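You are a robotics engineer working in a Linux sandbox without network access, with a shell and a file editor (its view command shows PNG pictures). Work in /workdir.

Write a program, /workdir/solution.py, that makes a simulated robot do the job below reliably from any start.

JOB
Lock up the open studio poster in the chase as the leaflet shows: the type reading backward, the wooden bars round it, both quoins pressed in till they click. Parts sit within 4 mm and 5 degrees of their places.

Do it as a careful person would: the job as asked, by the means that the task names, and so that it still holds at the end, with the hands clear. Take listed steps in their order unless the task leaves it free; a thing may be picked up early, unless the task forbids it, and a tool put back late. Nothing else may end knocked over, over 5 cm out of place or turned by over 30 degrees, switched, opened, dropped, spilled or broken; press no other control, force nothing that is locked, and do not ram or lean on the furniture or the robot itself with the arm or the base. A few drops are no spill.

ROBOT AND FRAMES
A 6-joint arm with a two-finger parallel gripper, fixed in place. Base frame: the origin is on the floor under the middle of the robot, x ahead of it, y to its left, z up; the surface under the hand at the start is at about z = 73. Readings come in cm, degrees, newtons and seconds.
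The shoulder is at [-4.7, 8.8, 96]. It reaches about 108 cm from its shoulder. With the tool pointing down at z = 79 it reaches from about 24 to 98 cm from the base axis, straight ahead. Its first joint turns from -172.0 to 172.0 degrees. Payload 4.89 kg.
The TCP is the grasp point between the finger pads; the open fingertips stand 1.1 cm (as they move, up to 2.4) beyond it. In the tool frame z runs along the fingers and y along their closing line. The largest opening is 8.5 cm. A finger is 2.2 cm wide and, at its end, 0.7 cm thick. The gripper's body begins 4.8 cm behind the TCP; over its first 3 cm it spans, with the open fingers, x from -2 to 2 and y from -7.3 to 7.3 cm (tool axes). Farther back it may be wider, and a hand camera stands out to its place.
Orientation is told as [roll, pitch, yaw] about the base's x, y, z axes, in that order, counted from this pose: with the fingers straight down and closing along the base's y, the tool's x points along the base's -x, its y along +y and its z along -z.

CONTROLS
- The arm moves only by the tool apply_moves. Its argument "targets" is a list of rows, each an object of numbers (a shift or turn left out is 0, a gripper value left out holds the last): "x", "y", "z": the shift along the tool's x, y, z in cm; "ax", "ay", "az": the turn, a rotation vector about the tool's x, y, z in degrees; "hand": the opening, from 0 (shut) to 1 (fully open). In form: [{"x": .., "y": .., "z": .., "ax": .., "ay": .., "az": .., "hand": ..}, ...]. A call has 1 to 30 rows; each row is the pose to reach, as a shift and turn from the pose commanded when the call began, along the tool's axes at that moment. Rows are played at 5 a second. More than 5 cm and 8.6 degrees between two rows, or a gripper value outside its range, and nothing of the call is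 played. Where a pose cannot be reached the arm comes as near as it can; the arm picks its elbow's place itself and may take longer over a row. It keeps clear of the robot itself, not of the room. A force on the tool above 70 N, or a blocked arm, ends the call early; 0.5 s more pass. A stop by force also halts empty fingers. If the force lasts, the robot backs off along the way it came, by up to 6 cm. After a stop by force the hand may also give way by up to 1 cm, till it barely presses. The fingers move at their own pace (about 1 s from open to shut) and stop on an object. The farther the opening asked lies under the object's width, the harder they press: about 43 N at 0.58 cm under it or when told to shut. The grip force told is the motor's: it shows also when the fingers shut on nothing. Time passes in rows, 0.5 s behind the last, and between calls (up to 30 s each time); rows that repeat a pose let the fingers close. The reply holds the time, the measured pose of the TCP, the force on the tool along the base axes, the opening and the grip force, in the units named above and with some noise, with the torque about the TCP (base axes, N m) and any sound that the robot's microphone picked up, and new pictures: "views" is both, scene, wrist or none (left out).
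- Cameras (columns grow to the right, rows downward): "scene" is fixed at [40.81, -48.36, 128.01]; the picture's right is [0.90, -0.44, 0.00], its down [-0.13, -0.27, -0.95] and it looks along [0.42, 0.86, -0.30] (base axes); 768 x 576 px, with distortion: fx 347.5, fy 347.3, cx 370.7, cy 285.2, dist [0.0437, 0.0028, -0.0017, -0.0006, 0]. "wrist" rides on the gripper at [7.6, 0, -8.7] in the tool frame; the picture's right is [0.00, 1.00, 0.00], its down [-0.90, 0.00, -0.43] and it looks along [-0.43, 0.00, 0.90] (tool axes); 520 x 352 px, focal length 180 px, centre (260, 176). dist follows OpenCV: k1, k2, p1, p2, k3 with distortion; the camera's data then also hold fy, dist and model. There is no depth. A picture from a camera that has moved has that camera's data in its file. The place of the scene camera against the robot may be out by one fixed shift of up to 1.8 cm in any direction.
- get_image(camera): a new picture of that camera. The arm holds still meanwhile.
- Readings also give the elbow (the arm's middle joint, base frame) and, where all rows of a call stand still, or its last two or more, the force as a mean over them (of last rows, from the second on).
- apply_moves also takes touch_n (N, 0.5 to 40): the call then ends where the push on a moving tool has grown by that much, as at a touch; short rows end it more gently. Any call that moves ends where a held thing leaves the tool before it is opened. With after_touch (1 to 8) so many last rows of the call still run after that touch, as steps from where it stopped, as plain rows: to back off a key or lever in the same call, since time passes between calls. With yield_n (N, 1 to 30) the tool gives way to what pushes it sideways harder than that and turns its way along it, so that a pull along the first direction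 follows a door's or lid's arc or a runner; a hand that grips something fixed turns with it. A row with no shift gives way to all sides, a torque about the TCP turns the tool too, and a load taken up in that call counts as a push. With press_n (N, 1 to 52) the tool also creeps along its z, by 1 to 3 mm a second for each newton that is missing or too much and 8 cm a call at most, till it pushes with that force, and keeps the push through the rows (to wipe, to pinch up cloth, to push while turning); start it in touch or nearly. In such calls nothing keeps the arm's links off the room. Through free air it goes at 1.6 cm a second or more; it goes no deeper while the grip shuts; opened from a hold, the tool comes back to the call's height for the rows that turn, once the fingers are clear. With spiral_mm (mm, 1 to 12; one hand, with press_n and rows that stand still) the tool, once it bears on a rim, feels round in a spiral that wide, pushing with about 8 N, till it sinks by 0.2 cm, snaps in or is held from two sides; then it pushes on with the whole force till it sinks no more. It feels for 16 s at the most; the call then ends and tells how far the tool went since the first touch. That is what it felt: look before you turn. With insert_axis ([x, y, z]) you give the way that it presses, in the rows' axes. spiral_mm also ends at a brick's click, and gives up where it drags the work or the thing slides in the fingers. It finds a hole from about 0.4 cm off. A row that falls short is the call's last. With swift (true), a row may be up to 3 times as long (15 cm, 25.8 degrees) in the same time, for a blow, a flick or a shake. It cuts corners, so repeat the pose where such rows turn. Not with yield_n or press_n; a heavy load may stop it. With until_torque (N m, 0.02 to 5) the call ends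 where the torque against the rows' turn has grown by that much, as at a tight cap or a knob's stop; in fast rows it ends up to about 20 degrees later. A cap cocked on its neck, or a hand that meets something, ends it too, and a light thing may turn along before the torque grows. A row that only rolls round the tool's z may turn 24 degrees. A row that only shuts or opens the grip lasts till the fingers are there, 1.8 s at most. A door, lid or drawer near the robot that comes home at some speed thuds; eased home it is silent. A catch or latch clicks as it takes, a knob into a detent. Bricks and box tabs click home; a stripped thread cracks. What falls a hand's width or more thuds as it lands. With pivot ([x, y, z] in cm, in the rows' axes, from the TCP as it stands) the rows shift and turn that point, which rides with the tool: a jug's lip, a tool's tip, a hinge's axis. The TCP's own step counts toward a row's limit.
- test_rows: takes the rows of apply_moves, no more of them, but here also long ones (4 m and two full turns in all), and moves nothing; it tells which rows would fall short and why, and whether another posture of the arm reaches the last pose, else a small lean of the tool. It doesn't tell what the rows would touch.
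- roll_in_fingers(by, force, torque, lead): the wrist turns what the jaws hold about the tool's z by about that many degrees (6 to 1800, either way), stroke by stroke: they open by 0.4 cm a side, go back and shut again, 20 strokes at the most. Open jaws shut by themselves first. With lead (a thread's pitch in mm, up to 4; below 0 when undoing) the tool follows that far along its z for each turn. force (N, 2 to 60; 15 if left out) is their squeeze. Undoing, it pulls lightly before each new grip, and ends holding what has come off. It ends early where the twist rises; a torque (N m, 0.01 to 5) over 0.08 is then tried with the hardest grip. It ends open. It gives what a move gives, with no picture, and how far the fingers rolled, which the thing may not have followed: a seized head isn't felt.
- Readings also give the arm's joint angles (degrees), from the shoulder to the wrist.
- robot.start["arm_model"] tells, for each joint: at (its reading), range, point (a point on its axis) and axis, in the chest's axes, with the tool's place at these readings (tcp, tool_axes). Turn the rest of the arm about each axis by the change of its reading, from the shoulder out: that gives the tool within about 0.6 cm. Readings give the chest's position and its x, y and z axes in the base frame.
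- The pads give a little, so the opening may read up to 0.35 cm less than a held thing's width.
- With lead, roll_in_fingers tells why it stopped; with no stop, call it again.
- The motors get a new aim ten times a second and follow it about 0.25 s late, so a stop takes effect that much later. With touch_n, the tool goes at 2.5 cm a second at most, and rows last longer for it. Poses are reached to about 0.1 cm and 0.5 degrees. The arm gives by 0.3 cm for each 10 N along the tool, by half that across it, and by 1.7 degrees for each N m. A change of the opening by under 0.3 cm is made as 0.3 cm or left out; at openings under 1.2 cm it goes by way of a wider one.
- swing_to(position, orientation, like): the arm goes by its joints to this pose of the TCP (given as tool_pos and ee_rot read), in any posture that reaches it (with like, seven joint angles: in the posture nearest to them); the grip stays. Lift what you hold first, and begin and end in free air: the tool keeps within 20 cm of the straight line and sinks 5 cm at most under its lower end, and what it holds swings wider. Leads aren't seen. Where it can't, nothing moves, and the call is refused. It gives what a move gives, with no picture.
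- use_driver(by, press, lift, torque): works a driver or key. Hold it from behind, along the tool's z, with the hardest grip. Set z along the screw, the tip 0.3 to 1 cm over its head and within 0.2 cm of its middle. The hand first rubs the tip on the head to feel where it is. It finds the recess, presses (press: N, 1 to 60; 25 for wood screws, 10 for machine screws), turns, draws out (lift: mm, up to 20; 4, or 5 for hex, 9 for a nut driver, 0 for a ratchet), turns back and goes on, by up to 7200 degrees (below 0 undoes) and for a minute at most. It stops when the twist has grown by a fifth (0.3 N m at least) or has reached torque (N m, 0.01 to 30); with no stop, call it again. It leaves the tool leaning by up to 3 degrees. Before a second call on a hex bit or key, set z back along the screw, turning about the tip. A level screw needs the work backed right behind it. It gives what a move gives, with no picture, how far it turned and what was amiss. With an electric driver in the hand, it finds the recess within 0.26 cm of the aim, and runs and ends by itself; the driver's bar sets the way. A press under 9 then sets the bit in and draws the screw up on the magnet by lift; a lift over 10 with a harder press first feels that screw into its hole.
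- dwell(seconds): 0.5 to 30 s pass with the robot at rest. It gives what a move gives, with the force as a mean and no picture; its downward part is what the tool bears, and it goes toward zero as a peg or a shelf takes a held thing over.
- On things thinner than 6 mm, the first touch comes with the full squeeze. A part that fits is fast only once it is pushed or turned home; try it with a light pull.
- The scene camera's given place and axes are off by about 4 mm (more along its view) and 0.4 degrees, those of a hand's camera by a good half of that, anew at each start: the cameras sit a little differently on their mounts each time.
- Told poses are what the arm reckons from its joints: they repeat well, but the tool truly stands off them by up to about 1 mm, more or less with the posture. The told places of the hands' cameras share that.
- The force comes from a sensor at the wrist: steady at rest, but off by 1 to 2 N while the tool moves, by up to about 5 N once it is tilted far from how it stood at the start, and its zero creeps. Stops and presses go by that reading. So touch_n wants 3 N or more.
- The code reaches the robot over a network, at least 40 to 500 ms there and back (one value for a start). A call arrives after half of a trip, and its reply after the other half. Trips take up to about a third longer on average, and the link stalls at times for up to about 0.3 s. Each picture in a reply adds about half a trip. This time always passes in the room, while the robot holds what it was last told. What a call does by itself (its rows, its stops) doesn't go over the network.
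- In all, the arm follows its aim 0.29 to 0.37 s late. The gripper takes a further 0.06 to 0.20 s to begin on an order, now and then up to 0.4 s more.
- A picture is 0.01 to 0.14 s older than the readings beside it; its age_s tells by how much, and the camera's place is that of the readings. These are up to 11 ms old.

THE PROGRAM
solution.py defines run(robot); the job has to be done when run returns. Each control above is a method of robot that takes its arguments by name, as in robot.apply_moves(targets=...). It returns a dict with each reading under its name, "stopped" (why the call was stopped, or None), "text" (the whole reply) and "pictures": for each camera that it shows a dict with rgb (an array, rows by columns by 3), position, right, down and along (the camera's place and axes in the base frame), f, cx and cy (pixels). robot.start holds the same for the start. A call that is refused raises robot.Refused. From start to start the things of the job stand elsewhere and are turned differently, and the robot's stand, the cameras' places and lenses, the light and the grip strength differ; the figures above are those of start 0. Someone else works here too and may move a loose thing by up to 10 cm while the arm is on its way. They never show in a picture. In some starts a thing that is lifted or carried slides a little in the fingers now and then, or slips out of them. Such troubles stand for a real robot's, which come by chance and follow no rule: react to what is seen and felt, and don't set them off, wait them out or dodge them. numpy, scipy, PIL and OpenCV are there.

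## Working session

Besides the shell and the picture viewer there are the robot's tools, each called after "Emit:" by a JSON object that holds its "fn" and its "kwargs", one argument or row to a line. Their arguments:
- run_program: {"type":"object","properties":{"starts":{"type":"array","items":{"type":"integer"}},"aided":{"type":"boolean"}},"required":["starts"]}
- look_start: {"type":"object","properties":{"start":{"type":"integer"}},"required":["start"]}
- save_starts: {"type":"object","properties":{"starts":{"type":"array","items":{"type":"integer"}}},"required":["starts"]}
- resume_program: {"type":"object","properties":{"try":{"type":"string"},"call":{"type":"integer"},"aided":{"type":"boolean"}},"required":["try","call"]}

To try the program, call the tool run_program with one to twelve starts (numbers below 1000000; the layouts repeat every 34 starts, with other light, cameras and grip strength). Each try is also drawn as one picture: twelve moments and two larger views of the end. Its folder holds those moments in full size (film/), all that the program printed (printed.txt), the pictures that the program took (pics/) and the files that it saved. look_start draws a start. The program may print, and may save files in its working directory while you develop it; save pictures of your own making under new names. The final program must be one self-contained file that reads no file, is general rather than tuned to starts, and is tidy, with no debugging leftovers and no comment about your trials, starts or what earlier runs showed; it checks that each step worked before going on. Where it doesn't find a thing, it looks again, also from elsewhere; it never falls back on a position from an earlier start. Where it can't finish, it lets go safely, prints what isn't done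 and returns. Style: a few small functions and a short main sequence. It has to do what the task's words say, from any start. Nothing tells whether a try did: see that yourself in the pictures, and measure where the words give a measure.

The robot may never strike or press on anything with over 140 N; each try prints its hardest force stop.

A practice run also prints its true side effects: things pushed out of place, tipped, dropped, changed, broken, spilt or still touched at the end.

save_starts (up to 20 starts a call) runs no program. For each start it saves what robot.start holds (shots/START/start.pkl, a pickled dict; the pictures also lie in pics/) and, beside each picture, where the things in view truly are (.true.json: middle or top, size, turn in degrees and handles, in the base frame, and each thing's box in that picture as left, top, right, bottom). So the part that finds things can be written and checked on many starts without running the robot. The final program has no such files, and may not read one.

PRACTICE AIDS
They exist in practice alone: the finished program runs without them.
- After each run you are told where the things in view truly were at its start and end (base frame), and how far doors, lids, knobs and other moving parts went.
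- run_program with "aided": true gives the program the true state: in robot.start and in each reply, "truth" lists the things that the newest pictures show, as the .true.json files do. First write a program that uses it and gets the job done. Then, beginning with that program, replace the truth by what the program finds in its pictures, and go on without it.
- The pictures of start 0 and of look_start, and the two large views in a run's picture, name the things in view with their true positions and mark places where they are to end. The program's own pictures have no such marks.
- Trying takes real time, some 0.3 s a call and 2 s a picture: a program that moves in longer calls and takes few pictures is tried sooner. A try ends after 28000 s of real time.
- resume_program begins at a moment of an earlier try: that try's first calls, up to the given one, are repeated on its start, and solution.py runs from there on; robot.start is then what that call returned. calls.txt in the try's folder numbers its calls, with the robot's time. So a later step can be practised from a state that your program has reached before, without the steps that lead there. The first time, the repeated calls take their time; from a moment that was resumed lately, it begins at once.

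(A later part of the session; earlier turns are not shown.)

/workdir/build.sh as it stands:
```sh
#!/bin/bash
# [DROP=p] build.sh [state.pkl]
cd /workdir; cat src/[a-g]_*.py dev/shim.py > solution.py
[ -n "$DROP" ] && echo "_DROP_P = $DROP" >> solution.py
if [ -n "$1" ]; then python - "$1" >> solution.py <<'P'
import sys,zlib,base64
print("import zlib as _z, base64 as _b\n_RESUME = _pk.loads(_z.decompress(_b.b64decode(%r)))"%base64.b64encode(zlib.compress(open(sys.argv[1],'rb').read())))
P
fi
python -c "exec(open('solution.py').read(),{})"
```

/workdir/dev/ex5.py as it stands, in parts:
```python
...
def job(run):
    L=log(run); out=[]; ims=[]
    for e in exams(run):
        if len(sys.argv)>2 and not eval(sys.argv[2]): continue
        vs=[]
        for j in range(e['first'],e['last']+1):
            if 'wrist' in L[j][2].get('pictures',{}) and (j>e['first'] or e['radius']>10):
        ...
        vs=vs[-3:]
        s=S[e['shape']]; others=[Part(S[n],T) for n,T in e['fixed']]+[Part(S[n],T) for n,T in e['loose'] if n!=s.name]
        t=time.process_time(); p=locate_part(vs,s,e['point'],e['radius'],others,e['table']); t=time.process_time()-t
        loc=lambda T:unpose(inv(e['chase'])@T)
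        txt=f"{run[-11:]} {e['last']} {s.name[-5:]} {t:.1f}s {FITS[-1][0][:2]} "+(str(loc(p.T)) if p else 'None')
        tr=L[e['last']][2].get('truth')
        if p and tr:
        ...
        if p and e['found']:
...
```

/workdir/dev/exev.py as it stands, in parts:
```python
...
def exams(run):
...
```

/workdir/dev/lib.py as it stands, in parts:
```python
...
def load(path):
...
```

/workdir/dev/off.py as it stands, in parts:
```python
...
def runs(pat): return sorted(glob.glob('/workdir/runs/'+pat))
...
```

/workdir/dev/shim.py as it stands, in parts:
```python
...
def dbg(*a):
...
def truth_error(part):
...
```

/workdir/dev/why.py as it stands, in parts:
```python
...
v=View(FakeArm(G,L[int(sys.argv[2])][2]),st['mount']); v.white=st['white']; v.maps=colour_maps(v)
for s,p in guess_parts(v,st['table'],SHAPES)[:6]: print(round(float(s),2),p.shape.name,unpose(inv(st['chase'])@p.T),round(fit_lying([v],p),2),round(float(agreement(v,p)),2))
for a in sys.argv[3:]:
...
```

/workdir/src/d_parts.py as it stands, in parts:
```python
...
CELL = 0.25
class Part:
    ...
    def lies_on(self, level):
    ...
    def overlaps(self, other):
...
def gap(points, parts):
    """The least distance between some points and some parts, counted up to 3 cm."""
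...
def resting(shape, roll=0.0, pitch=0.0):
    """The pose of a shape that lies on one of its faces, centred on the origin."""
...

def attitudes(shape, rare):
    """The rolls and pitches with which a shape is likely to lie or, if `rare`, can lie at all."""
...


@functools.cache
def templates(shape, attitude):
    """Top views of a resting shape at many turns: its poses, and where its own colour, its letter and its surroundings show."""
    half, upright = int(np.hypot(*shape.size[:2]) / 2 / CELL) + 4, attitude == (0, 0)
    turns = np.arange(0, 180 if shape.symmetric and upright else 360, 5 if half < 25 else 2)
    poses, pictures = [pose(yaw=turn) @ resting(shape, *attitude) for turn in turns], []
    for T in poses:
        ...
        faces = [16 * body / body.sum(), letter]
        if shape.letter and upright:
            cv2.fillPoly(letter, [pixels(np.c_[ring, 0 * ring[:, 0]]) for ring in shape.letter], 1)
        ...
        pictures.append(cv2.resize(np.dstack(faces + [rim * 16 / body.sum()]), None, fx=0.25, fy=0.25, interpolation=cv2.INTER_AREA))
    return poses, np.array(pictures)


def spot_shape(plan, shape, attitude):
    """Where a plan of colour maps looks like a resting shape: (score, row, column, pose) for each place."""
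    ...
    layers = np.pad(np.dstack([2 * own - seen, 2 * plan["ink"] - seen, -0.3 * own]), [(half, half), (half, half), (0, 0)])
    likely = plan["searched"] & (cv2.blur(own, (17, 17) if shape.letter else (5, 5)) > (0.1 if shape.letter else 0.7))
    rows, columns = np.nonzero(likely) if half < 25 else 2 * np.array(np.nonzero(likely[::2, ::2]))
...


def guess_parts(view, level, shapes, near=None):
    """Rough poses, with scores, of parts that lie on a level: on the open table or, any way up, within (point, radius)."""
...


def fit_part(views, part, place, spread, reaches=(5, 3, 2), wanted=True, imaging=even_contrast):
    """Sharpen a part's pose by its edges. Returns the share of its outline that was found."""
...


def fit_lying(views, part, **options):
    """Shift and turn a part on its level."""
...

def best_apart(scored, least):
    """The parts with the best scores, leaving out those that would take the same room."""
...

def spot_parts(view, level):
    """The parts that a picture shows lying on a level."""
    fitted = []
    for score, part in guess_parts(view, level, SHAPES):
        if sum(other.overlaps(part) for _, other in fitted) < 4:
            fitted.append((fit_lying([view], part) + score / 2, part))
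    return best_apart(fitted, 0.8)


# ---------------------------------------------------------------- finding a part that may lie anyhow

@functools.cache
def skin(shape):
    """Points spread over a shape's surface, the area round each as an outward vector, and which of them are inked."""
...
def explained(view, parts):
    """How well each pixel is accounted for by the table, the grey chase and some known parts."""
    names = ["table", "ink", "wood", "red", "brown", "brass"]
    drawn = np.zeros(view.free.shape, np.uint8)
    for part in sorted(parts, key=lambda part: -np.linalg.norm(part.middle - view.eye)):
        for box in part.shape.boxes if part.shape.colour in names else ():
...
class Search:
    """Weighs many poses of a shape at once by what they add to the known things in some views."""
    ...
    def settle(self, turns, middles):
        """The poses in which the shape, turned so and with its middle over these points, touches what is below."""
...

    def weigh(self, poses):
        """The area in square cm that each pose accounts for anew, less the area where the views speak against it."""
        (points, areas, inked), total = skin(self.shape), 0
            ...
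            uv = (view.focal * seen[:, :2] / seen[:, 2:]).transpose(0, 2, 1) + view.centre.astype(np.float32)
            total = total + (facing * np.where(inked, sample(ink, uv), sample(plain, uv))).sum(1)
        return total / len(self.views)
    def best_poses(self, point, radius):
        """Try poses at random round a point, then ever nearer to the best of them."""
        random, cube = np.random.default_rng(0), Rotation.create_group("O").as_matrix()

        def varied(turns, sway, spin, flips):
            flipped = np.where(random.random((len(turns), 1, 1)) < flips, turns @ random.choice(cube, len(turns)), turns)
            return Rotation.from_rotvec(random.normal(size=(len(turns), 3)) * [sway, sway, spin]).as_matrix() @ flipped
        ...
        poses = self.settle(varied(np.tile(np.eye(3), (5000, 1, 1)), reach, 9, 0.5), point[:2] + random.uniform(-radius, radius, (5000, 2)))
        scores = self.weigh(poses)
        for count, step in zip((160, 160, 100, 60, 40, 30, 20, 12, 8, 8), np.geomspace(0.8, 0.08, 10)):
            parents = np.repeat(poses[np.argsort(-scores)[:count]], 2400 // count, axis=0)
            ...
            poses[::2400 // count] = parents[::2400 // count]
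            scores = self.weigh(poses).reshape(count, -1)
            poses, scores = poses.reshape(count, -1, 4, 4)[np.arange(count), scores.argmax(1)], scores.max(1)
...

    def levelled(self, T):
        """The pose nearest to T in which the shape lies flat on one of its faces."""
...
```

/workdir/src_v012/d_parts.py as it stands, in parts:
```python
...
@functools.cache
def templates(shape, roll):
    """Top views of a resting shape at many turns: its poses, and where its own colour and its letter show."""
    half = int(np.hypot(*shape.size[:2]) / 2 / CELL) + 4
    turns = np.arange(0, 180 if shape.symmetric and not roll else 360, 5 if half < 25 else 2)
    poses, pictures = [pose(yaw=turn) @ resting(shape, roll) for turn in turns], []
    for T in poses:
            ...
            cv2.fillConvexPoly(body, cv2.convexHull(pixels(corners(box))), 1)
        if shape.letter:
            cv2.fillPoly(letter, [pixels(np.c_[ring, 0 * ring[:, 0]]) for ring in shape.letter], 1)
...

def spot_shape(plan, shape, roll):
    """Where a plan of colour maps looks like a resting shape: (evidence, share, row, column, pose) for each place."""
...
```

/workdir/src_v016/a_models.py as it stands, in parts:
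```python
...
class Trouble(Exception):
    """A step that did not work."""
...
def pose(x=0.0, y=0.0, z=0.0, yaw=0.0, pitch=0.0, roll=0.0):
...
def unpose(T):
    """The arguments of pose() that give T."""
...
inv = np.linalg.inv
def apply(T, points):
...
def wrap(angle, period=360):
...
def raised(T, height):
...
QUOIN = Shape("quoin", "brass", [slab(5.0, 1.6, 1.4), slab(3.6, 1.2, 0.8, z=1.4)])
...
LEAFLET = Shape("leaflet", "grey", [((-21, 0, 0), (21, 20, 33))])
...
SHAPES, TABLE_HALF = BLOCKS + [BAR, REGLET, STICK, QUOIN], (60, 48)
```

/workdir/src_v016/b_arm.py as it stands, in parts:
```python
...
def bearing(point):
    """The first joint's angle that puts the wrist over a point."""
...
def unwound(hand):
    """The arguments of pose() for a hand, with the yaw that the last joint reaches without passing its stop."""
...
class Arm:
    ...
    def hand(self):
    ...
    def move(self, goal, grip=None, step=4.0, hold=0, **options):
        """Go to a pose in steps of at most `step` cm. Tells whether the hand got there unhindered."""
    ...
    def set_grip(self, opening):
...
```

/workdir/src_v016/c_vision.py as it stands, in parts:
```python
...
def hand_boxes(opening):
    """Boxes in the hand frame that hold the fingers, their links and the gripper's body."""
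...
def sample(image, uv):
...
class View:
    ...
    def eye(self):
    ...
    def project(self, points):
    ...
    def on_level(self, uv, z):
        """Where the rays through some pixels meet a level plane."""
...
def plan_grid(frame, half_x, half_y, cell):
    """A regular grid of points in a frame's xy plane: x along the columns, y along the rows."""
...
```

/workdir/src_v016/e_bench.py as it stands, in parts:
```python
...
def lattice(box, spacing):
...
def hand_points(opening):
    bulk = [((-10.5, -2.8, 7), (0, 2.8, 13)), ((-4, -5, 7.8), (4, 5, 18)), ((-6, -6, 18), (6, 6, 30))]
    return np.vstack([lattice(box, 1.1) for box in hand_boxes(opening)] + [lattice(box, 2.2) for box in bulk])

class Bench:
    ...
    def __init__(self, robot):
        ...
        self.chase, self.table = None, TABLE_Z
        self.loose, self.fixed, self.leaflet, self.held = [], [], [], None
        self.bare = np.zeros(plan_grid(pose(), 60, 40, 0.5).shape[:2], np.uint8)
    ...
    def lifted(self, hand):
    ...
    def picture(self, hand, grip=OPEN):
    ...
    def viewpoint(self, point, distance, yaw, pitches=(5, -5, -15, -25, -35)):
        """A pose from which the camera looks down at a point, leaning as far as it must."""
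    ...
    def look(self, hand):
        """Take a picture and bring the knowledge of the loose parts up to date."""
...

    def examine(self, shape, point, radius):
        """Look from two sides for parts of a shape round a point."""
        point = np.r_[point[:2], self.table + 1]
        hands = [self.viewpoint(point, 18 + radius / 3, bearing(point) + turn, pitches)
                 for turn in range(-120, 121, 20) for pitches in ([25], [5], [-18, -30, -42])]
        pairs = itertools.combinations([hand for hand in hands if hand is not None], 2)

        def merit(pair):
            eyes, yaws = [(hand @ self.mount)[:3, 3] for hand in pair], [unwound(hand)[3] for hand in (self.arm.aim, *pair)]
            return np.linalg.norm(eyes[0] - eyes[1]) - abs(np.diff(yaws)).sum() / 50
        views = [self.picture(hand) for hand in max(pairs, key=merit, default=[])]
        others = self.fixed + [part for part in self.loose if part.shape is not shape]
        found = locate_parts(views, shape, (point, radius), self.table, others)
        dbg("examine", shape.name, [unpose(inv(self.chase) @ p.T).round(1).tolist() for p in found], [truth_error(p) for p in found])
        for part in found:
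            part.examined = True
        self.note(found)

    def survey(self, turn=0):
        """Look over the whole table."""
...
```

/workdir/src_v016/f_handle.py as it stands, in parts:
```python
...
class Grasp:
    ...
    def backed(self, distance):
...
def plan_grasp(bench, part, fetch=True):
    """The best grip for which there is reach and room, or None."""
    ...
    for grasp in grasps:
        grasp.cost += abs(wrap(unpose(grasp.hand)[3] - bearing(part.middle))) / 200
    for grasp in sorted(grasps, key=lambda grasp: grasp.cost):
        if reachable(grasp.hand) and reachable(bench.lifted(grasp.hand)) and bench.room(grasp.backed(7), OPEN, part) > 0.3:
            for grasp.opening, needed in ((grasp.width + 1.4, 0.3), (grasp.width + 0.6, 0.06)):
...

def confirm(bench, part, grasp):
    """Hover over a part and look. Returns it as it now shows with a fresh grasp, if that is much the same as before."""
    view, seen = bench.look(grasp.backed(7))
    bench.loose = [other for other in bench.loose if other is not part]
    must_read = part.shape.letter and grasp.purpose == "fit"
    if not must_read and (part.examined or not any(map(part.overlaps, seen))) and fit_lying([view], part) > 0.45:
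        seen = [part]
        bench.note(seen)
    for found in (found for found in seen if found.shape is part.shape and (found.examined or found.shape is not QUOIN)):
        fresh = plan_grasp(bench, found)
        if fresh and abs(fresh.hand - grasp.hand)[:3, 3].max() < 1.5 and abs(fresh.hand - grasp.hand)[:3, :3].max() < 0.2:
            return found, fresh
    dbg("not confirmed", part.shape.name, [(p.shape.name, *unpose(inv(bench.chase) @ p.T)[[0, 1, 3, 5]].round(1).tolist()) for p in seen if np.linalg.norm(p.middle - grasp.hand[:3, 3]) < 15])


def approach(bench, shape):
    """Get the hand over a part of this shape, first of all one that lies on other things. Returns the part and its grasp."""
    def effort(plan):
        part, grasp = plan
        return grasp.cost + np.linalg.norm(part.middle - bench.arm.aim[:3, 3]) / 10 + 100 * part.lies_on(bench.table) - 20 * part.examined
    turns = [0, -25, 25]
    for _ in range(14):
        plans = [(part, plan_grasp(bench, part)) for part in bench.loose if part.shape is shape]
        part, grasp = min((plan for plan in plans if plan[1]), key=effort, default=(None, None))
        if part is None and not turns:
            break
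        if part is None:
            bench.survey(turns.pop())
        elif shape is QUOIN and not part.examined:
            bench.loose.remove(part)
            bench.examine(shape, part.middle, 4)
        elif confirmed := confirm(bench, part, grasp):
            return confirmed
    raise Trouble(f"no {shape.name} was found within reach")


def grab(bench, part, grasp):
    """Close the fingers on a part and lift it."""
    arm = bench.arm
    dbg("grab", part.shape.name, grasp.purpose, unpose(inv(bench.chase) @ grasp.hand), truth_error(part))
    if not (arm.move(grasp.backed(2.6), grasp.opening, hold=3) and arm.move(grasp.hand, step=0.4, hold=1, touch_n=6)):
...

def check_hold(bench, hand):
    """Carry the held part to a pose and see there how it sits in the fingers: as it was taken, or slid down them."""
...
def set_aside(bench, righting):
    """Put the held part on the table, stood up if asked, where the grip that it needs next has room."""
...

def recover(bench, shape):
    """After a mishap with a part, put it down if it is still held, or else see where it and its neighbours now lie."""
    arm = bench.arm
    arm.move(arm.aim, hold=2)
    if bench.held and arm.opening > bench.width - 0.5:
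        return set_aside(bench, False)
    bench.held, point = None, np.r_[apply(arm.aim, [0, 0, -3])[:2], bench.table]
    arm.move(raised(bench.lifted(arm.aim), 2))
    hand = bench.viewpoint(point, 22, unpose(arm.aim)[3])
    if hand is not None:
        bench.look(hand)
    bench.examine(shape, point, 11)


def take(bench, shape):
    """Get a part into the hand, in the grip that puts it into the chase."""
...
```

View /tmp/m.png

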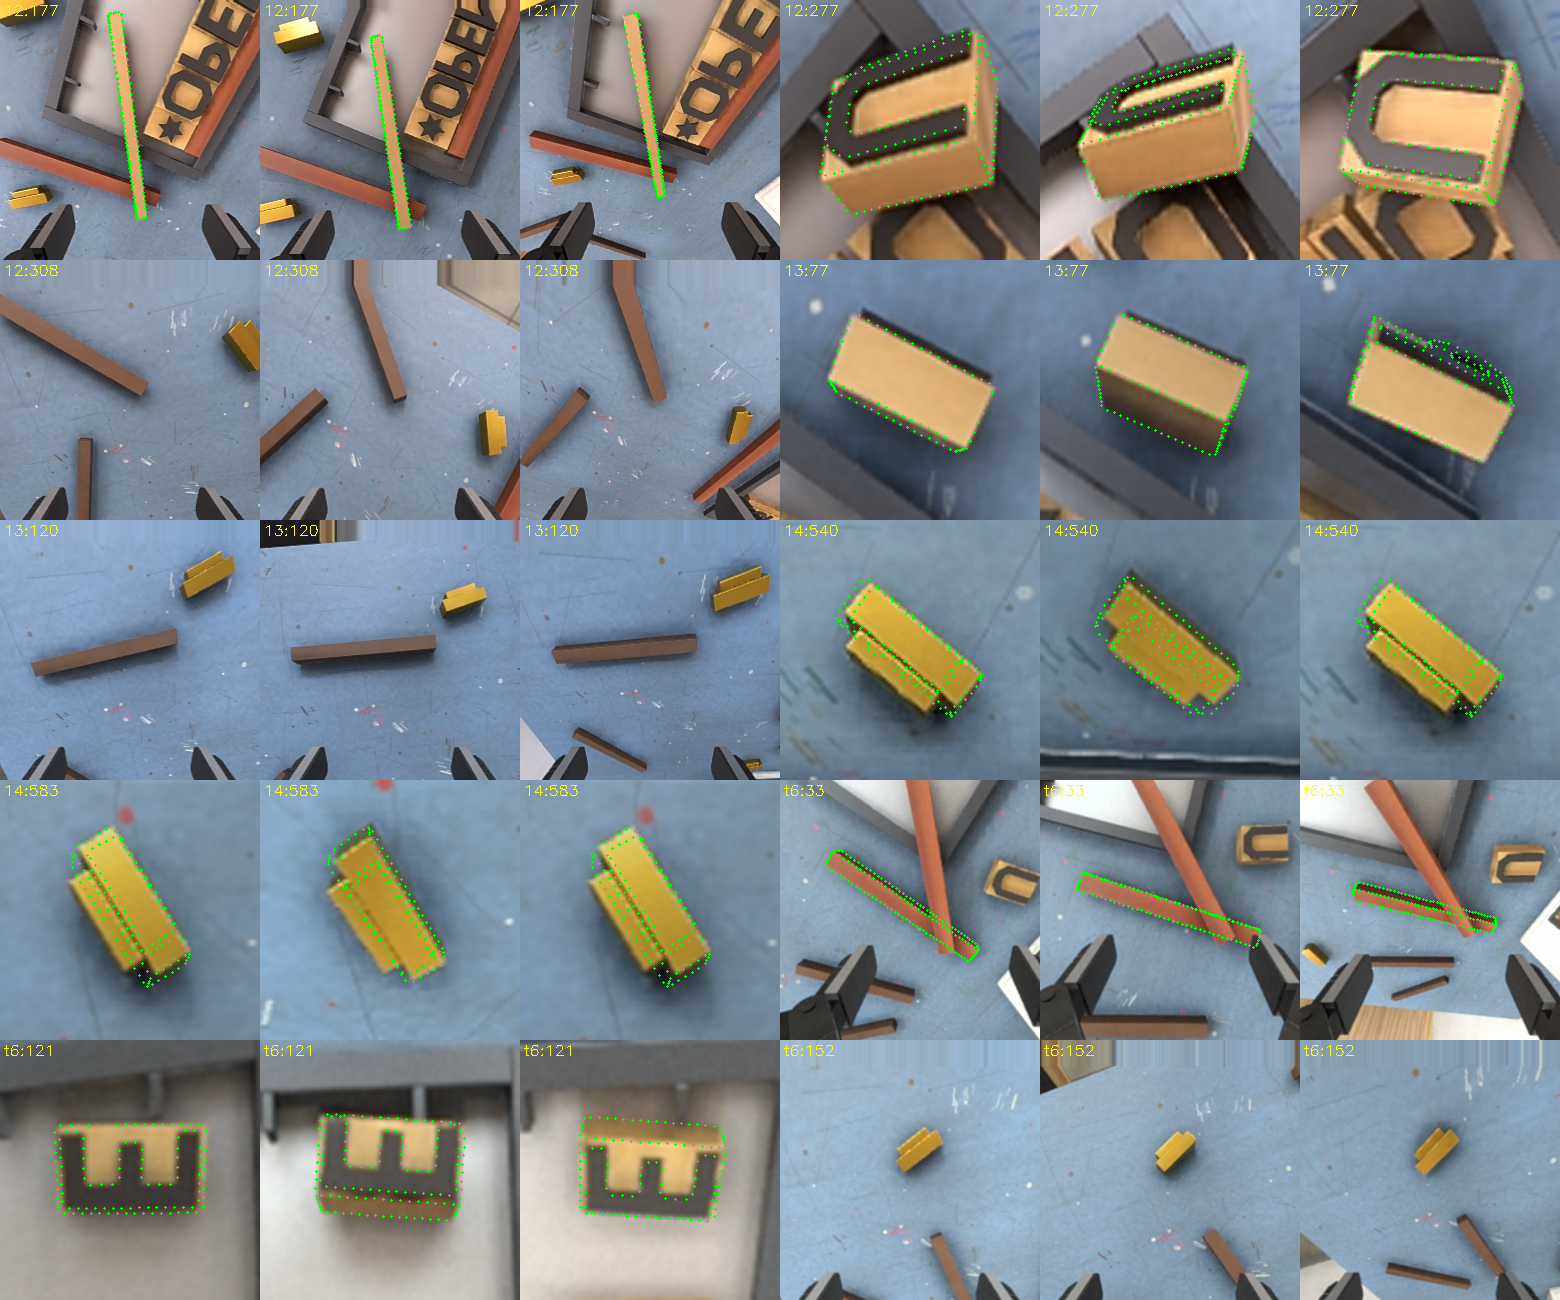

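```bash
cd /workdir && python - <<'E'
p='src/d_parts.py'; s=open(p).read()
i=s.index('    def levelled(')
s=s[:i]+'''    def flat_poses(self, T):
        """The best of the poses in which the shape lies on one of its faces, with its edges along those of T."""
        k = abs(T[2, :3]).argmax()
        level = Rotation.align_vectors([[0, 0, np.sign(T[2, k])]], [T[:3, k]])[0].as_matrix() @ T[:3, :3]
        poses = self.settle(level @ CUBE, Part(self.shape, T).middle[:2])
        return poses[np.argsort(-self.weigh(poses))[:8]]


def uppermost(shape, T):
    """Of the poses in which a plain bar looks the same as at T, the most upright one."""
    middle, turn = pose(z=shape.size[2] / 2), np.eye(4)
    for turn[:3, :3] in sorted(CUBE, key=lambda turn: -T[2, :3] @ turn[:, 2]) if shape.size[0] > 10 else ():
        if np.allclose(abs(turn[:3, :3]) @ shape.size, shape.size):
            return T @ middle @ turn @ inv(middle)
    return T


def locate_part(views, shape, point, radius, others, level):
    """The part of a shape that views from several sides show round a point, on the table or on other things, or None."""
    search, fitted = Search(views, shape, others, level), []
    best = search.best_poses(point, radius)
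    for poses, fit, bonus in ((best, fit_freely, 0), (np.vstack([search.flat_poses(T) for T in best[:2]]), fit_lying, 0.1)):
        for part in (Part(shape, uppermost(shape, T)) for T in poses):
            share, gain = fit(views, part), search.weigh(part.T[None])[0] / shape.size[:2].prod()
            fitted.append((share + gain + bonus, share, gain, part))
    _, share, gain, part = max(fitted, key=lambda fit: fit[0])
    dbg("fits", [(round(float(s), 2), round(float(g), 2), unpose(p.T).round(1).tolist()) for _, s, g, p in sorted(fitted, key=lambda f: -f[0])[:3]])
    return part if share > 0.4 and gain > 0.15 else None
'''
s=s.replace('''random, cube = np.random.default_rng(0), Rotation.create_group("O").as_matrix()''','random = np.random.default_rng(0)').replace('random.choice(cube,','random.choice(CUBE,')
s=s.replace('''        return poses

    def flat_poses''','''        return poses[np.argsort(-scores)]

    def flat_poses''')
s=s.replace('''@functools.cache
def skin(''','''CUBE = Rotation.create_group("O").as_matrix()


@functools.cache
def skin(''')
a=s.index('def attitudes('); b=s.index('@functools.cache\ndef templates')
s=s[:a]+s[b:]
s=s.replace('''def templates(shape, attitude):''','def templates(shape, roll):').replace(''', attitude == (0, 0)
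    turns = np.arange(0, 180 if shape.symmetric and upright else 360''',''', not roll
    turns = np.arange(0, 180 if shape.symmetric and upright else 360''')
s=s.replace('''    half, upright = int(np.hypot(*shape.size[:2]) / 2 / CELL) + 4, not roll
    turns = np.arange(0, 180 if shape.symmetric and upright else 360''','''    half = int(np.hypot(*shape.size[:2]) / 2 / CELL) + 4
    turns = np.arange(0, 180 if shape.symmetric and not roll else 360''').replace('resting(shape, *attitude)','resting(shape, roll)').replace('if shape.letter and upright:','if shape.letter:')
s=s.replace('def spot_shape(plan, shape, attitude):','def spot_shape(plan, shape, roll):').replace('templates(shape, attitude)','templates(shape, roll)')
s=s.replace('likely = plan["searched"] & (','likely = (cv2.blur(plan["table"], (41, 41)) > 0.15) & (')
a=s.index('def guess_parts('); b=s.index('def fit_part(')
s=s[:a]+'''def guess_parts(view, level):
    """Rough poses, with scores, of the parts that lie on the open table: upright or, a quoin, also on its side."""
    reach, guesses = 1.2 * (view.eye[2] - level), []
    uv = view.project(plan_grid(pose(*view.hand[:2, 3], level + 1.6), reach, reach, CELL))
    plan = {name: sample(image, uv) for name, image in view.maps.items()}
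    for shape, roll in [(shape, 0) for shape in SHAPES] + [(QUOIN, 90)]:
        for score, row, column, T in spot_shape(plan, shape, roll):
            height = 2.2 if shape.letter else Part(shape, T).middle[2] + 0.2
            x, y, _ = view.on_level(uv[row, column][None], level + height)[0]
            if np.hypot(x - view.eye[0], y - view.eye[1]) < reach:
                guesses.append((score, Part(shape, pose(x, y, level) @ T)))
    return sorted(guesses, key=lambda guess: -guess[0])


'''+s[b:]
a=s.index('def best_apart('); b=s.index('# ---------------------------------------------------------------- finding a part that')
s=s[:a]+'''def spot_parts(view, level):
    """The parts that a picture shows on the table. Of those that would take the same room, the best fit counts."""
    fitted, parts = [], []
    for score, part in guess_parts(view, level):
        if sum(other.overlaps(part) for _, other in fitted) < 4:
            fitted.append((fit_lying([view], part) + score / 2, part))
    for score, part in sorted(fitted, key=lambda pair: -pair[0]):
        if score > 0.8 and not any(other.overlaps(part) for other in parts):
            parts.append(part)
    return parts


'''+s[b:]
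open(p,'w').write(s)
E
cd dev; sed -i 's/guess_parts(v,st\[.table.\],SHAPES)/guess_parts(v,st["table"])/; s/,round(float(agreement(v,p)),2)//' why.py
python - <<'E'
s=open('ex5.py').read()
s=s.replace("for n,T in e['loose'] if n!=s.name]","for n,T in e['loose'] if n!=s.name or (s.size[0]>10 and e['last']==33)]")
open('ex5.py','w').write(s)
E
OMP_NUM_THREADS=1 python ex5.py '016_*,015_start[1578-9]*,014_*' "e['found']"
```

```text
016_start12 33 e bar 1.7s (0.98, 0.91) [ 8.   6.5  1.  18.6 -5.2 -3.4] T 0.08 tilt 5/6 DIFF [ 0.   0.1 -0.   0.   0.2 -3.2]
016_start12 177 eglet 2.3s (0.97, 0.78) [  11.    -0.3    1.1 -149.6    6.2    3.7] T 0.08 tilt 7/7 DIFF [0.  0.1 0.  0.1 0.2 3.8]
016_start12 277 ter U 1.5s (0.66, 0.48) [-10.5  -5.1   1.9  38.8 -36.   29.5] T 0.29 tilt 44/45 DIFF [   0.2    0.4    1.2 -158.6  -26.6 -179.3]
016_start13 77 ter P 1.5s (0.65, 0.6) [ -15.7    5.2    1.  -139.9  -90.    18.8] T 0.04 tilt 90/90 DIFF [   0.    -0.     2.     0.    -0.  -179.8]
016_start14 314 ter D 1.8s (0.65, 0.4) [-5.1 -1.2  2.2  4.4 -0.   0. ] T 0.32 tilt 0/0 DIFF [-0.   0.1 -0.1 -0.5 -0.3  1.5]
/016_start6 33 e bar 1.7s (0.86, 0.06) None OLD FOUND
/016_start6 121 ter E 1.4s (0.72, 0.61) [-7.6 -5.6  0.1 83.7 -0.4  0.1] T 0.09 tilt 0/0 DIFF [ -1.8  -3.3  -6.7 120.1 -79.8 141.4]
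015_start10 194 ter U 1.5s (0.31, 0.54) None OLD FOUND
015_start10 238 ter S 1.5s (0.88, 0.37) [-23.2   2.6  -0.6 164.6   0.   -0. ] DIFF [  14.5   -1.     1.9   15.1  -14.1 -105. ]
/015_start5 288 quoin 1.1s (0.63, 0.69) [  1.2 -15.1  -0.6  60.5  -0.6  -4.1] DIFF [ 0.  -0.1  0.  -0.4 -0.6 -4.1]
/015_start5 320 quoin 1.1s (0.76, 0.78) [ 28.   -8.8  -0.4 179.5   0.9  -1.7] DIFF [-0.  -0.1  0.2  0.6  0.9 -1.7]
014_start11 225 ter S 0.6s (0.0, 0.0) None OLD FOUND
/014_start4 386 quoin 1.3s (0.7, 0.85) [ 22.1 -13.8  -0.4 180.    1.   -1.1] DIFF [ 0.   0.1  0.2  0.5  1.  -1.1]
/014_start5 344 quoin 1.1s (0.72, 0.86) [28.1 -8.8 -0.4 -0.1 -1.2  1. ] DIFF [-0.1 -0.1  0.2  0.5 -1.2  1. ]
/014_start5 360 quoin 1.0s (0.62, 0.66) [ -17.9  -15.    -0.7 -119.8   -0.1    4.5] DIFF [-0.  -0.1 -0.1  0.1 -0.1  4.5]
/014_start5 376 quoin 1.1s (0.72, 0.84) [ -1.  -16.1  -0.4 179.6   0.2  -1.9] DIFF [-0.  -0.1  0.2 -0.1  0.2 -1.9]
64 same; least ['0.53, 0.68', '0.55, 0.97', '0.56, 0.92', '0.59, 0.94'] ['0.31', '0.38', '0.42', '0.56']
```

View /tmp/m.png

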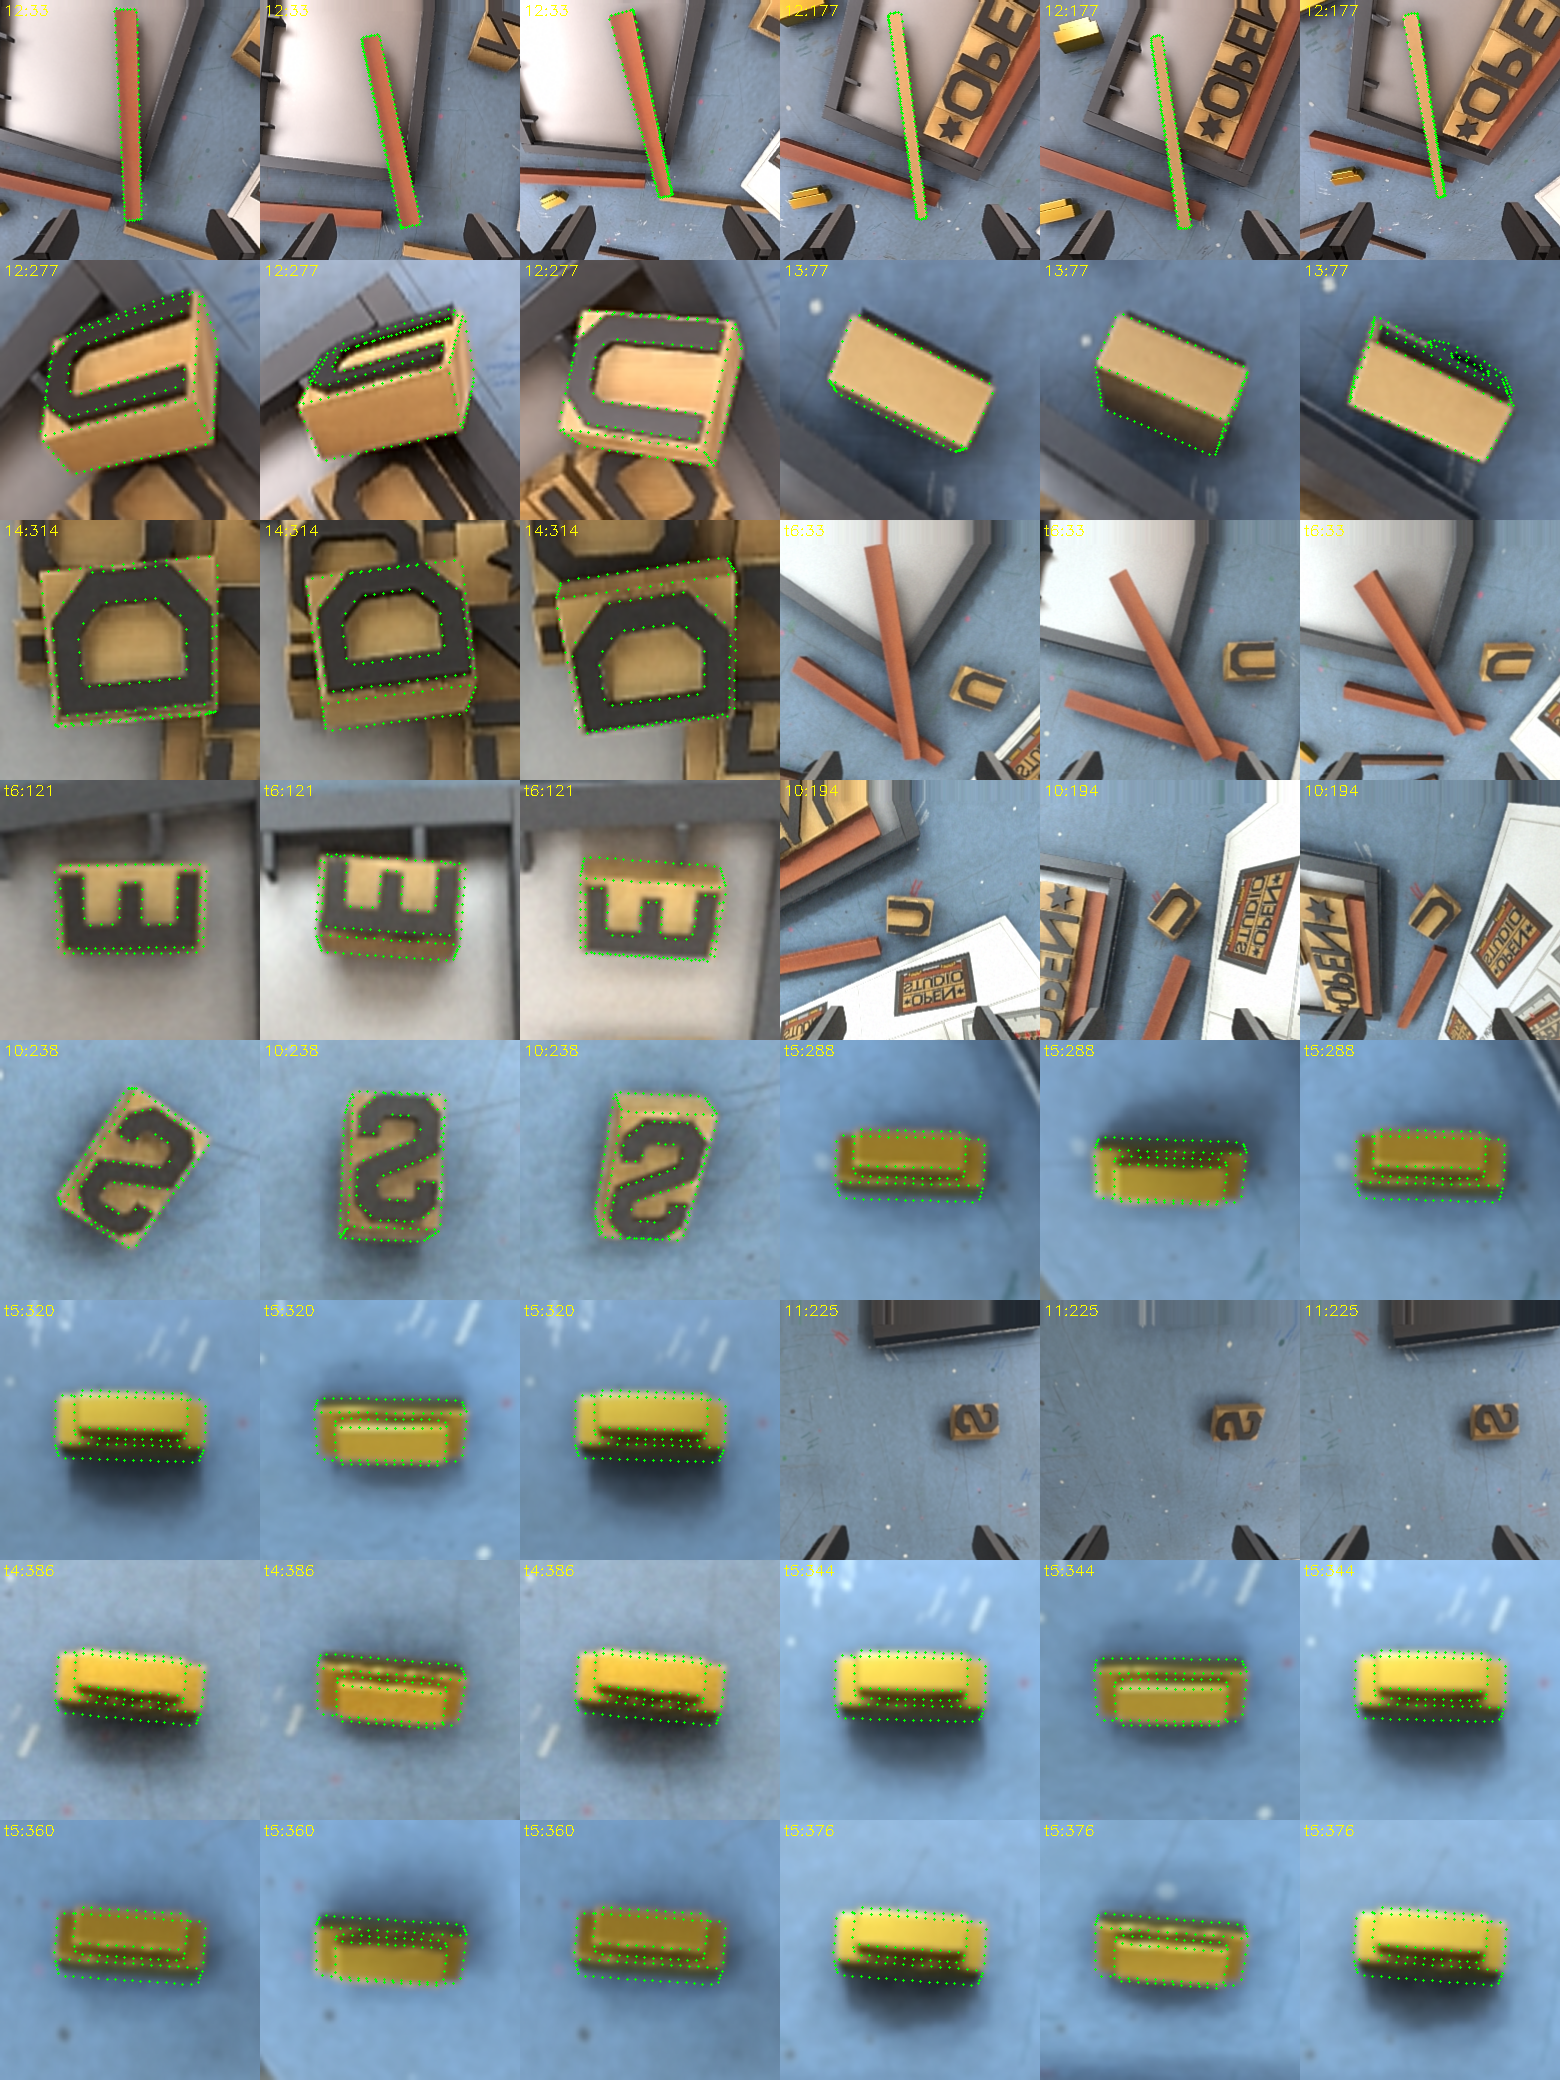

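```bash
cd /workdir && python - <<'E'
p='src/d_parts.py'; s=open(p).read()
s=s.replace('''    """How well each pixel is accounted for by the table, the grey chase and some known parts."""
    names = ["table", "ink", "wood", "red", "brown", "brass"]
    drawn = np.zeros(view.free.shape, np.uint8)
''','''    """How well each pixel is accounted for by the table, the grey chase, some known parts or the room beyond the table."""
    names, drawn = ["table", "ink", "wood", "red", "brown", "brass", "seen"], np.full(view.free.shape, 6, np.uint8)
    table = cv2.findNonZero(cv2.erode(np.uint8(view.maps["table"] > 0.9), np.ones((3, 3))))
    if table is not None:
        cv2.fillConvexPoly(drawn, cv2.convexHull(table), 0)
''')
s=s.replace('''            fitted.append((share + gain + bonus, share, gain, part))
''','''            if fit is fit_lying or gap(part.points, others) < 0.4:
                fitted.append((share + gain + bonus, share, gain, part))
''').replace('fit_lying, 0.1)','fit_lying, 0.15)')
open(p,'w').write(s)

p='src/e_bench.py'; s=open(p).read()
a=s.index('    def examine('); b=s.index('    def survey(')
s=s[:a]+'''    def examine(self, shape, point, radius):
        """Look from three sides for a part of a shape that is not known yet, round a point."""
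        point = np.r_[point[:2], self.table + 1]
        hands = [self.viewpoint(point, 18 + radius / 3, bearing(point) + turn, pitches)
                 for turn in range(-120, 121, 30) for pitches in ([25], [5], [-18, -30, -42])]
        stands = [(hand, (hand @ self.mount)[:2, 3], unwound(hand)[3]) for hand in hands if hand is not None]

        def merit(trio):
            _, eyes, yaws = zip(*trio)
            return np.sqrt(abs(np.linalg.det(np.diff(eyes, axis=0)))) - abs(np.diff([unwound(self.arm.aim)[3], *yaws])).sum() / 60
        views = [self.picture(hand) for hand, _, _ in max(itertools.permutations(stands, 3), key=merit, default=[])]
        part = views and locate_part(views, shape, point, radius, self.fixed + self.loose + self.leaflet, self.table)
        dbg("examine", shape.name, [unpose(inv(self.chase) @ p.T).round(1).tolist() for p in [part] if p], part and truth_error(part))
        if part:
            part.examined = True
            self.loose.append(part)

'''+s[b:]
s=s.replace('''            _, eyes, yaws = zip(*trio)
            return np.sqrt(abs(np.linalg.det(np.diff(eyes, axis=0)))) - abs(np.diff([unwound(self.arm.aim)[3], *yaws])).sum() / 60
''','''            _, eyes, yaws = zip(*trio)
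            return np.sqrt(abs(np.linalg.det(np.diff(eyes, axis=0)))) - abs(np.diff([yaw_now, *yaws])).sum() / 60
''').replace('''if hand is not None]

        def merit(trio)''','''if hand is not None]
        yaw_now = unwound(self.arm.aim)[3]

        def merit(trio)''')
s=s.replace('''    return np.vstack([lattice(box, 1.1) for box in hand_boxes(opening)] + [lattice(box, 2.2) for box in bulk])''',
'''    return np.vstack([lattice(box, 0.56 if box[0, 2] < 0 else 1.1) for box in hand_boxes(opening)] + [lattice(box, 2.2) for box in bulk])''')
s=s.replace("self.loose, self.fixed, self.leaflet, self.held = [], [], [], None","self.loose, self.fixed, self.leaflet, self.held, self.thwarted = [], [], [], None, []")
open(p,'w').write(s)

p='src/f_handle.py'; s=open(p).read()
s=s.replace('''        grasp.cost += abs(wrap(unpose(grasp.hand)[3] - bearing(part.middle))) / 200
''','''        grasp.cost += abs(wrap(unpose(grasp.hand)[3] - bearing(part.middle))) / 200
        grasp.cost += 20 * sum(np.linalg.norm(grasp.hand[:3, 3] - point) < 0.4 for point in bench.thwarted)
''')
a=s.index('def confirm('); b=s.index('def check_hold(')
s=s[:a]+'''def confirm(bench, part, grasp):
    """Hover over a part and look. Returns it as it now shows with a fresh grasp, if that is much the same as before."""
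    must_read = part.shape.letter and grasp.purpose == "fit"
    view, seen = (bench.picture(grasp.backed(7)), []) if part.examined and not must_read else bench.look(grasp.backed(7))
    bench.loose = [other for other in bench.loose if other is not part]
    if not must_read and not any(map(part.overlaps, seen)) and fit_lying([view], part) > 0.4:
        seen = [part]
        bench.loose.append(part)
    elif part.examined and not any(other.shape is part.shape for other in seen):
        bench.examine(part.shape, part.middle, 11)
    for found in (found for found in seen if found.shape is part.shape):
        fresh = plan_grasp(bench, found)
        if fresh and abs(fresh.hand - grasp.hand)[:3, 3].max() < 1.5 and abs(fresh.hand - grasp.hand)[:3, :3].max() < 0.2:
            return found, fresh
    dbg("not confirmed", part.shape.name, [(p.shape.name, *unpose(inv(bench.chase) @ p.T)[[0, 1, 3, 5]].round(1).tolist()) for p in seen if np.linalg.norm(p.middle - grasp.hand[:3, 3]) < 15])


def approach(bench, shape):
    """Get the hand over a part of this shape, first of all one that has fallen. Returns the part and its grasp."""
    def effort(plan):
        part, grasp = plan
        return grasp.cost + np.linalg.norm(part.middle - bench.arm.aim[:3, 3]) / 10 + 100 * part.lies_on(bench.table) - 40 * part.examined
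    searches = [lambda: bench.survey(25), lambda: bench.examine(shape, bench.chase[:3, 3], 17), lambda: bench.survey(-25), bench.survey]
    for _ in range(14):
        plans = [(part, plan_grasp(bench, part)) for part in bench.loose if part.shape is shape]
        part, grasp = min((plan for plan in plans if plan[1]), key=effort, default=(None, None))
        if part is None and not searches:
            break
        if part is None:
            searches.pop(0)()
        elif shape is QUOIN and not part.examined:
            bench.loose.remove(part)
            bench.examine(shape, part.middle, 10)
        elif confirmed := confirm(bench, part, grasp):
            return confirmed
    raise Trouble(f"no {shape.name} was found within reach")


def grab(bench, part, grasp):
    """Close the fingers on a part and lift it."""
    arm = bench.arm
    dbg("grab", part.shape.name, grasp.purpose, unpose(inv(bench.chase) @ grasp.hand), truth_error(part))
    bench.loose.remove(part)
    bench.thwarted.append(grasp.hand[:3, 3])
    if not (arm.move(grasp.backed(2.6), grasp.opening, hold=3) and arm.move(grasp.hand, step=0.4, hold=1, touch_n=6)):
        arm.move(grasp.backed(3))
        raise Trouble(f"the fingers met something on their way to the {part.shape.name}")
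    arm.set_grip(grasp.width - 0.7)
    if not -0.45 < arm.opening - grasp.width < 0.2:
        dbg("opening", arm.opening)
        arm.set_grip(grasp.opening)
        raise Trouble(f"the fingers missed the {part.shape.name}")
    bench.held, bench.width, bench.thwarted = Part(part.shape, inv(grasp.hand) @ part.T), grasp.width, []
    if not arm.move(bench.lifted(grasp.hand), step=1.5):
        raise Trouble(f"the {part.shape.name} did not come up")


'''+s[b:]
a=s.index('def recover('); b=s.index('def take(')
s=s[:a]+'''def recover(bench, shape):
    """After a mishap with a part, put it down if it is still held, or else see where it now lies."""
    arm = bench.arm
    arm.move(arm.aim, hold=2)
    if bench.held and arm.opening > bench.width - 0.5:
        return set_aside(bench, False)
    bench.held, point = None, apply(arm.aim, [0, 0, -3])
    arm.move(raised(bench.lifted(arm.aim), 2))
    bench.examine(shape, point, 12)


'''+s[b:]
open(p,'w').write(s)
E
cd dev; python - <<'E'
s=open('ex5.py').read()
s=s.replace(" or (s.size[0]>10 and e['last']==33)]","]+[Part(LEAFLET,pickle.load(open(run+'/state3.pkl','rb'))[1]['leaflet'][0][1])]").replace("t=time.process_time()-t\n","t=time.process_time()-t\n        if not p: print(e['radius'],e['point'])\n")
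open('ex5.py','w').write(s)
E
OMP_NUM_THREADS=1 python ex5.py '016_*,015_start[1578-9]*,014_*' "e['found']"
```

```text
11 [48.5 67.6 77.8]
016_start12 277 ter U 1.3s (0.66, 0.48) [-10.5  -5.1   1.9  38.8 -36.   29.5] T 0.29 tilt 44/45 DIFF [   0.2    0.4    1.2 -158.6  -26.6 -179.3]
016_start13 77 ter P 1.4s (0.65, 0.6) [ -15.7    5.2    1.  -139.9  -90.    18.8] T 0.04 tilt 90/90 DIFF [   0.    -0.     2.     0.    -0.  -179.8]
016_start14 314 ter D 1.5s (0.65, 0.4) [-5.1 -1.2  2.2  4.4 -0.   0. ] T 0.32 tilt 0/0 DIFF [-0.   0.1 -0.1 -0.5 -0.3  1.5]
/016_start6 121 ter E 1.3s (0.72, 0.61) [-7.6 -5.6  0.1 83.7 -0.4  0.1] T 0.09 tilt 0/0 DIFF [ -1.8  -3.3  -6.7 120.1 -79.8 141.4]
015_start10 238 ter S 1.3s (0.88, 0.37) [-23.2   2.6  -0.6 164.6   0.   -0. ] DIFF [  14.5   -1.     1.9   15.1  -14.1 -105. ]
014_start11 225 ter S 0.6s (0.0, 0.0) None OLD FOUND
74 same; least ['0.49, 0.67', '0.49, 0.69', '0.53, 0.68', '0.53, 0.88'] ['0.31', '0.38', '0.42', '0.56']lib:678: RuntimeWarning: divide by zero encountered in divide
```

```bash
cd /workdir/dev && python - <<'E'
from exev import *
G=lib('a_models.py','b_arm.py','c_vision.py','d_parts.py'); globals().update(G)
np.set_printoptions(suppress=True,precision=1,linewidth=200)
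run=runs('014_start11')[0]
e=[e for e in exams(run) if e['last']==225][0]
print(e['first'],e['point'],[(n,T[:3,3]) for n,T in e['loose']+e['found'] if np.linalg.norm(T[:2,3]-e['point'][:2])<15])
E
cat ../src/[a-d]*.py | sed -n 678p; grep -n "^\[22[0-9]\]" ../runs/014_start11/dbg.txt | cut -c1-250
```

```text
223 [48.5 67.6 77.8] [('letter S', array([43.1, 62.3, 73. ]))]
            uv = (view.focal * seen[:, :2] / seen[:, 2:]).transpose(0, 2, 1) + view.centre.astype(np.float32)
64:[221] TROUBLE the arm was held up on its way stopped in row 3: the held thing left the tool; the commande
65:[225] fits [(2.97, [43.1, 62.3, 73.0, 130.5, -0.0, 0.0]), (2.97, [43.1, 62.3, 73.0, -49.5, -0.0, 0.0]), (2.97, [43.1, 62.3, 73.0, -49.5, -0.0, 0.0])]
66:[225] examine letter S [[-24.1, -0.5, -0.6, 175.6, -0.0, 0.0]] ['']
67:[226] grab letter S fit [-24.02  -0.5    2.68 175.73  -0.     0.  ] 
```

```bash
cd /workdir && python - <<'E'
p='src/d_parts.py'; s=open(p).read()
s=s.replace('''    def weigh(self, poses):
        """The area in square cm that each pose accounts for anew, less the area where the views speak against it."""''','''    def weigh(self, poses, rigour=1.0):
        """The area that each pose accounts for anew, less a share (`rigour`) of the area where the views speak against it."""''')
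s=s.replace("seen[:, :2] / seen[:, 2:]).transpose","seen[:, :2] / np.maximum(seen[:, 2:], 1)).transpose")
s=s.replace("(facing * np.where(inked, sample(ink, uv), sample(plain, uv))).sum(1)","(facing * np.maximum(np.where(inked, sample(ink, uv), sample(plain, uv)), -rigour)).sum(1)")
s=s.replace('''        scores = self.weigh(poses)
''','''        scores = self.weigh(poses, 0)
''').replace("scores = self.weigh(poses).reshape(count, -1)","scores = self.weigh(poses, min(1, 50 / count)).reshape(count, -1)")
open(p,'w').write(s)
E
cd dev; OMP_NUM_THREADS=1 python ex5.py '016_*,015_start[1578-9]*,014_*' "e['found']"; cd ..; DROP=0.5 ./build.sh
```

```text
016_start12 33 e bar 1.6s (0.82, 0.88) [   8.     6.6    1.2 -161.7    0.    -0. ] T 0.31 tilt 5/0 DIFF [ 0.1 -0.   0.2 -0.2 -5.4 -0.1]
016_start12 277 ter U 1.3s (0.66, 0.48) [-10.5  -5.1   1.9  38.7 -36.1  29.5] T 0.29 tilt 44/45 DIFF [   0.2    0.4    1.2 -158.6  -26.6 -179.3]
016_start13 77 ter P 1.4s (0.66, 0.6) [ -15.7    5.2    1.  -158.7  -90.  -101.4] T 0.04 tilt 90/90 DIFF [   0.    -0.     2.     0.    -0.  -179.8]
016_start14 314 ter D 1.4s (0.63, 0.39) [-5.1 -1.2  2.2  4.3 -0.  -0. ] T 0.34 tilt 0/0 DIFF [-0.   0.1 -0.2 -0.5 -0.3  1.5]
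/016_start6 121 ter E 1.3s (0.72, 0.61) [-7.6 -5.6  0.1 83.7 -0.4  0.1] T 0.09 tilt 0/0 DIFF [ -1.8  -3.3  -6.7 120.1 -79.8 141.4]
015_start10 238 ter S 1.4s (0.88, 0.37) [-23.2   2.6  -0.6 -15.4  -0.    0. ] DIFF [ 14.5  -1.    1.9  15.1  14.1 105. ]
74 same; least ['0.48, 0.69', '0.5, 0.67', '0.52, 0.68', '0.52, 0.88'] ['0.18', '0.31', '0.38', '0.42']
```

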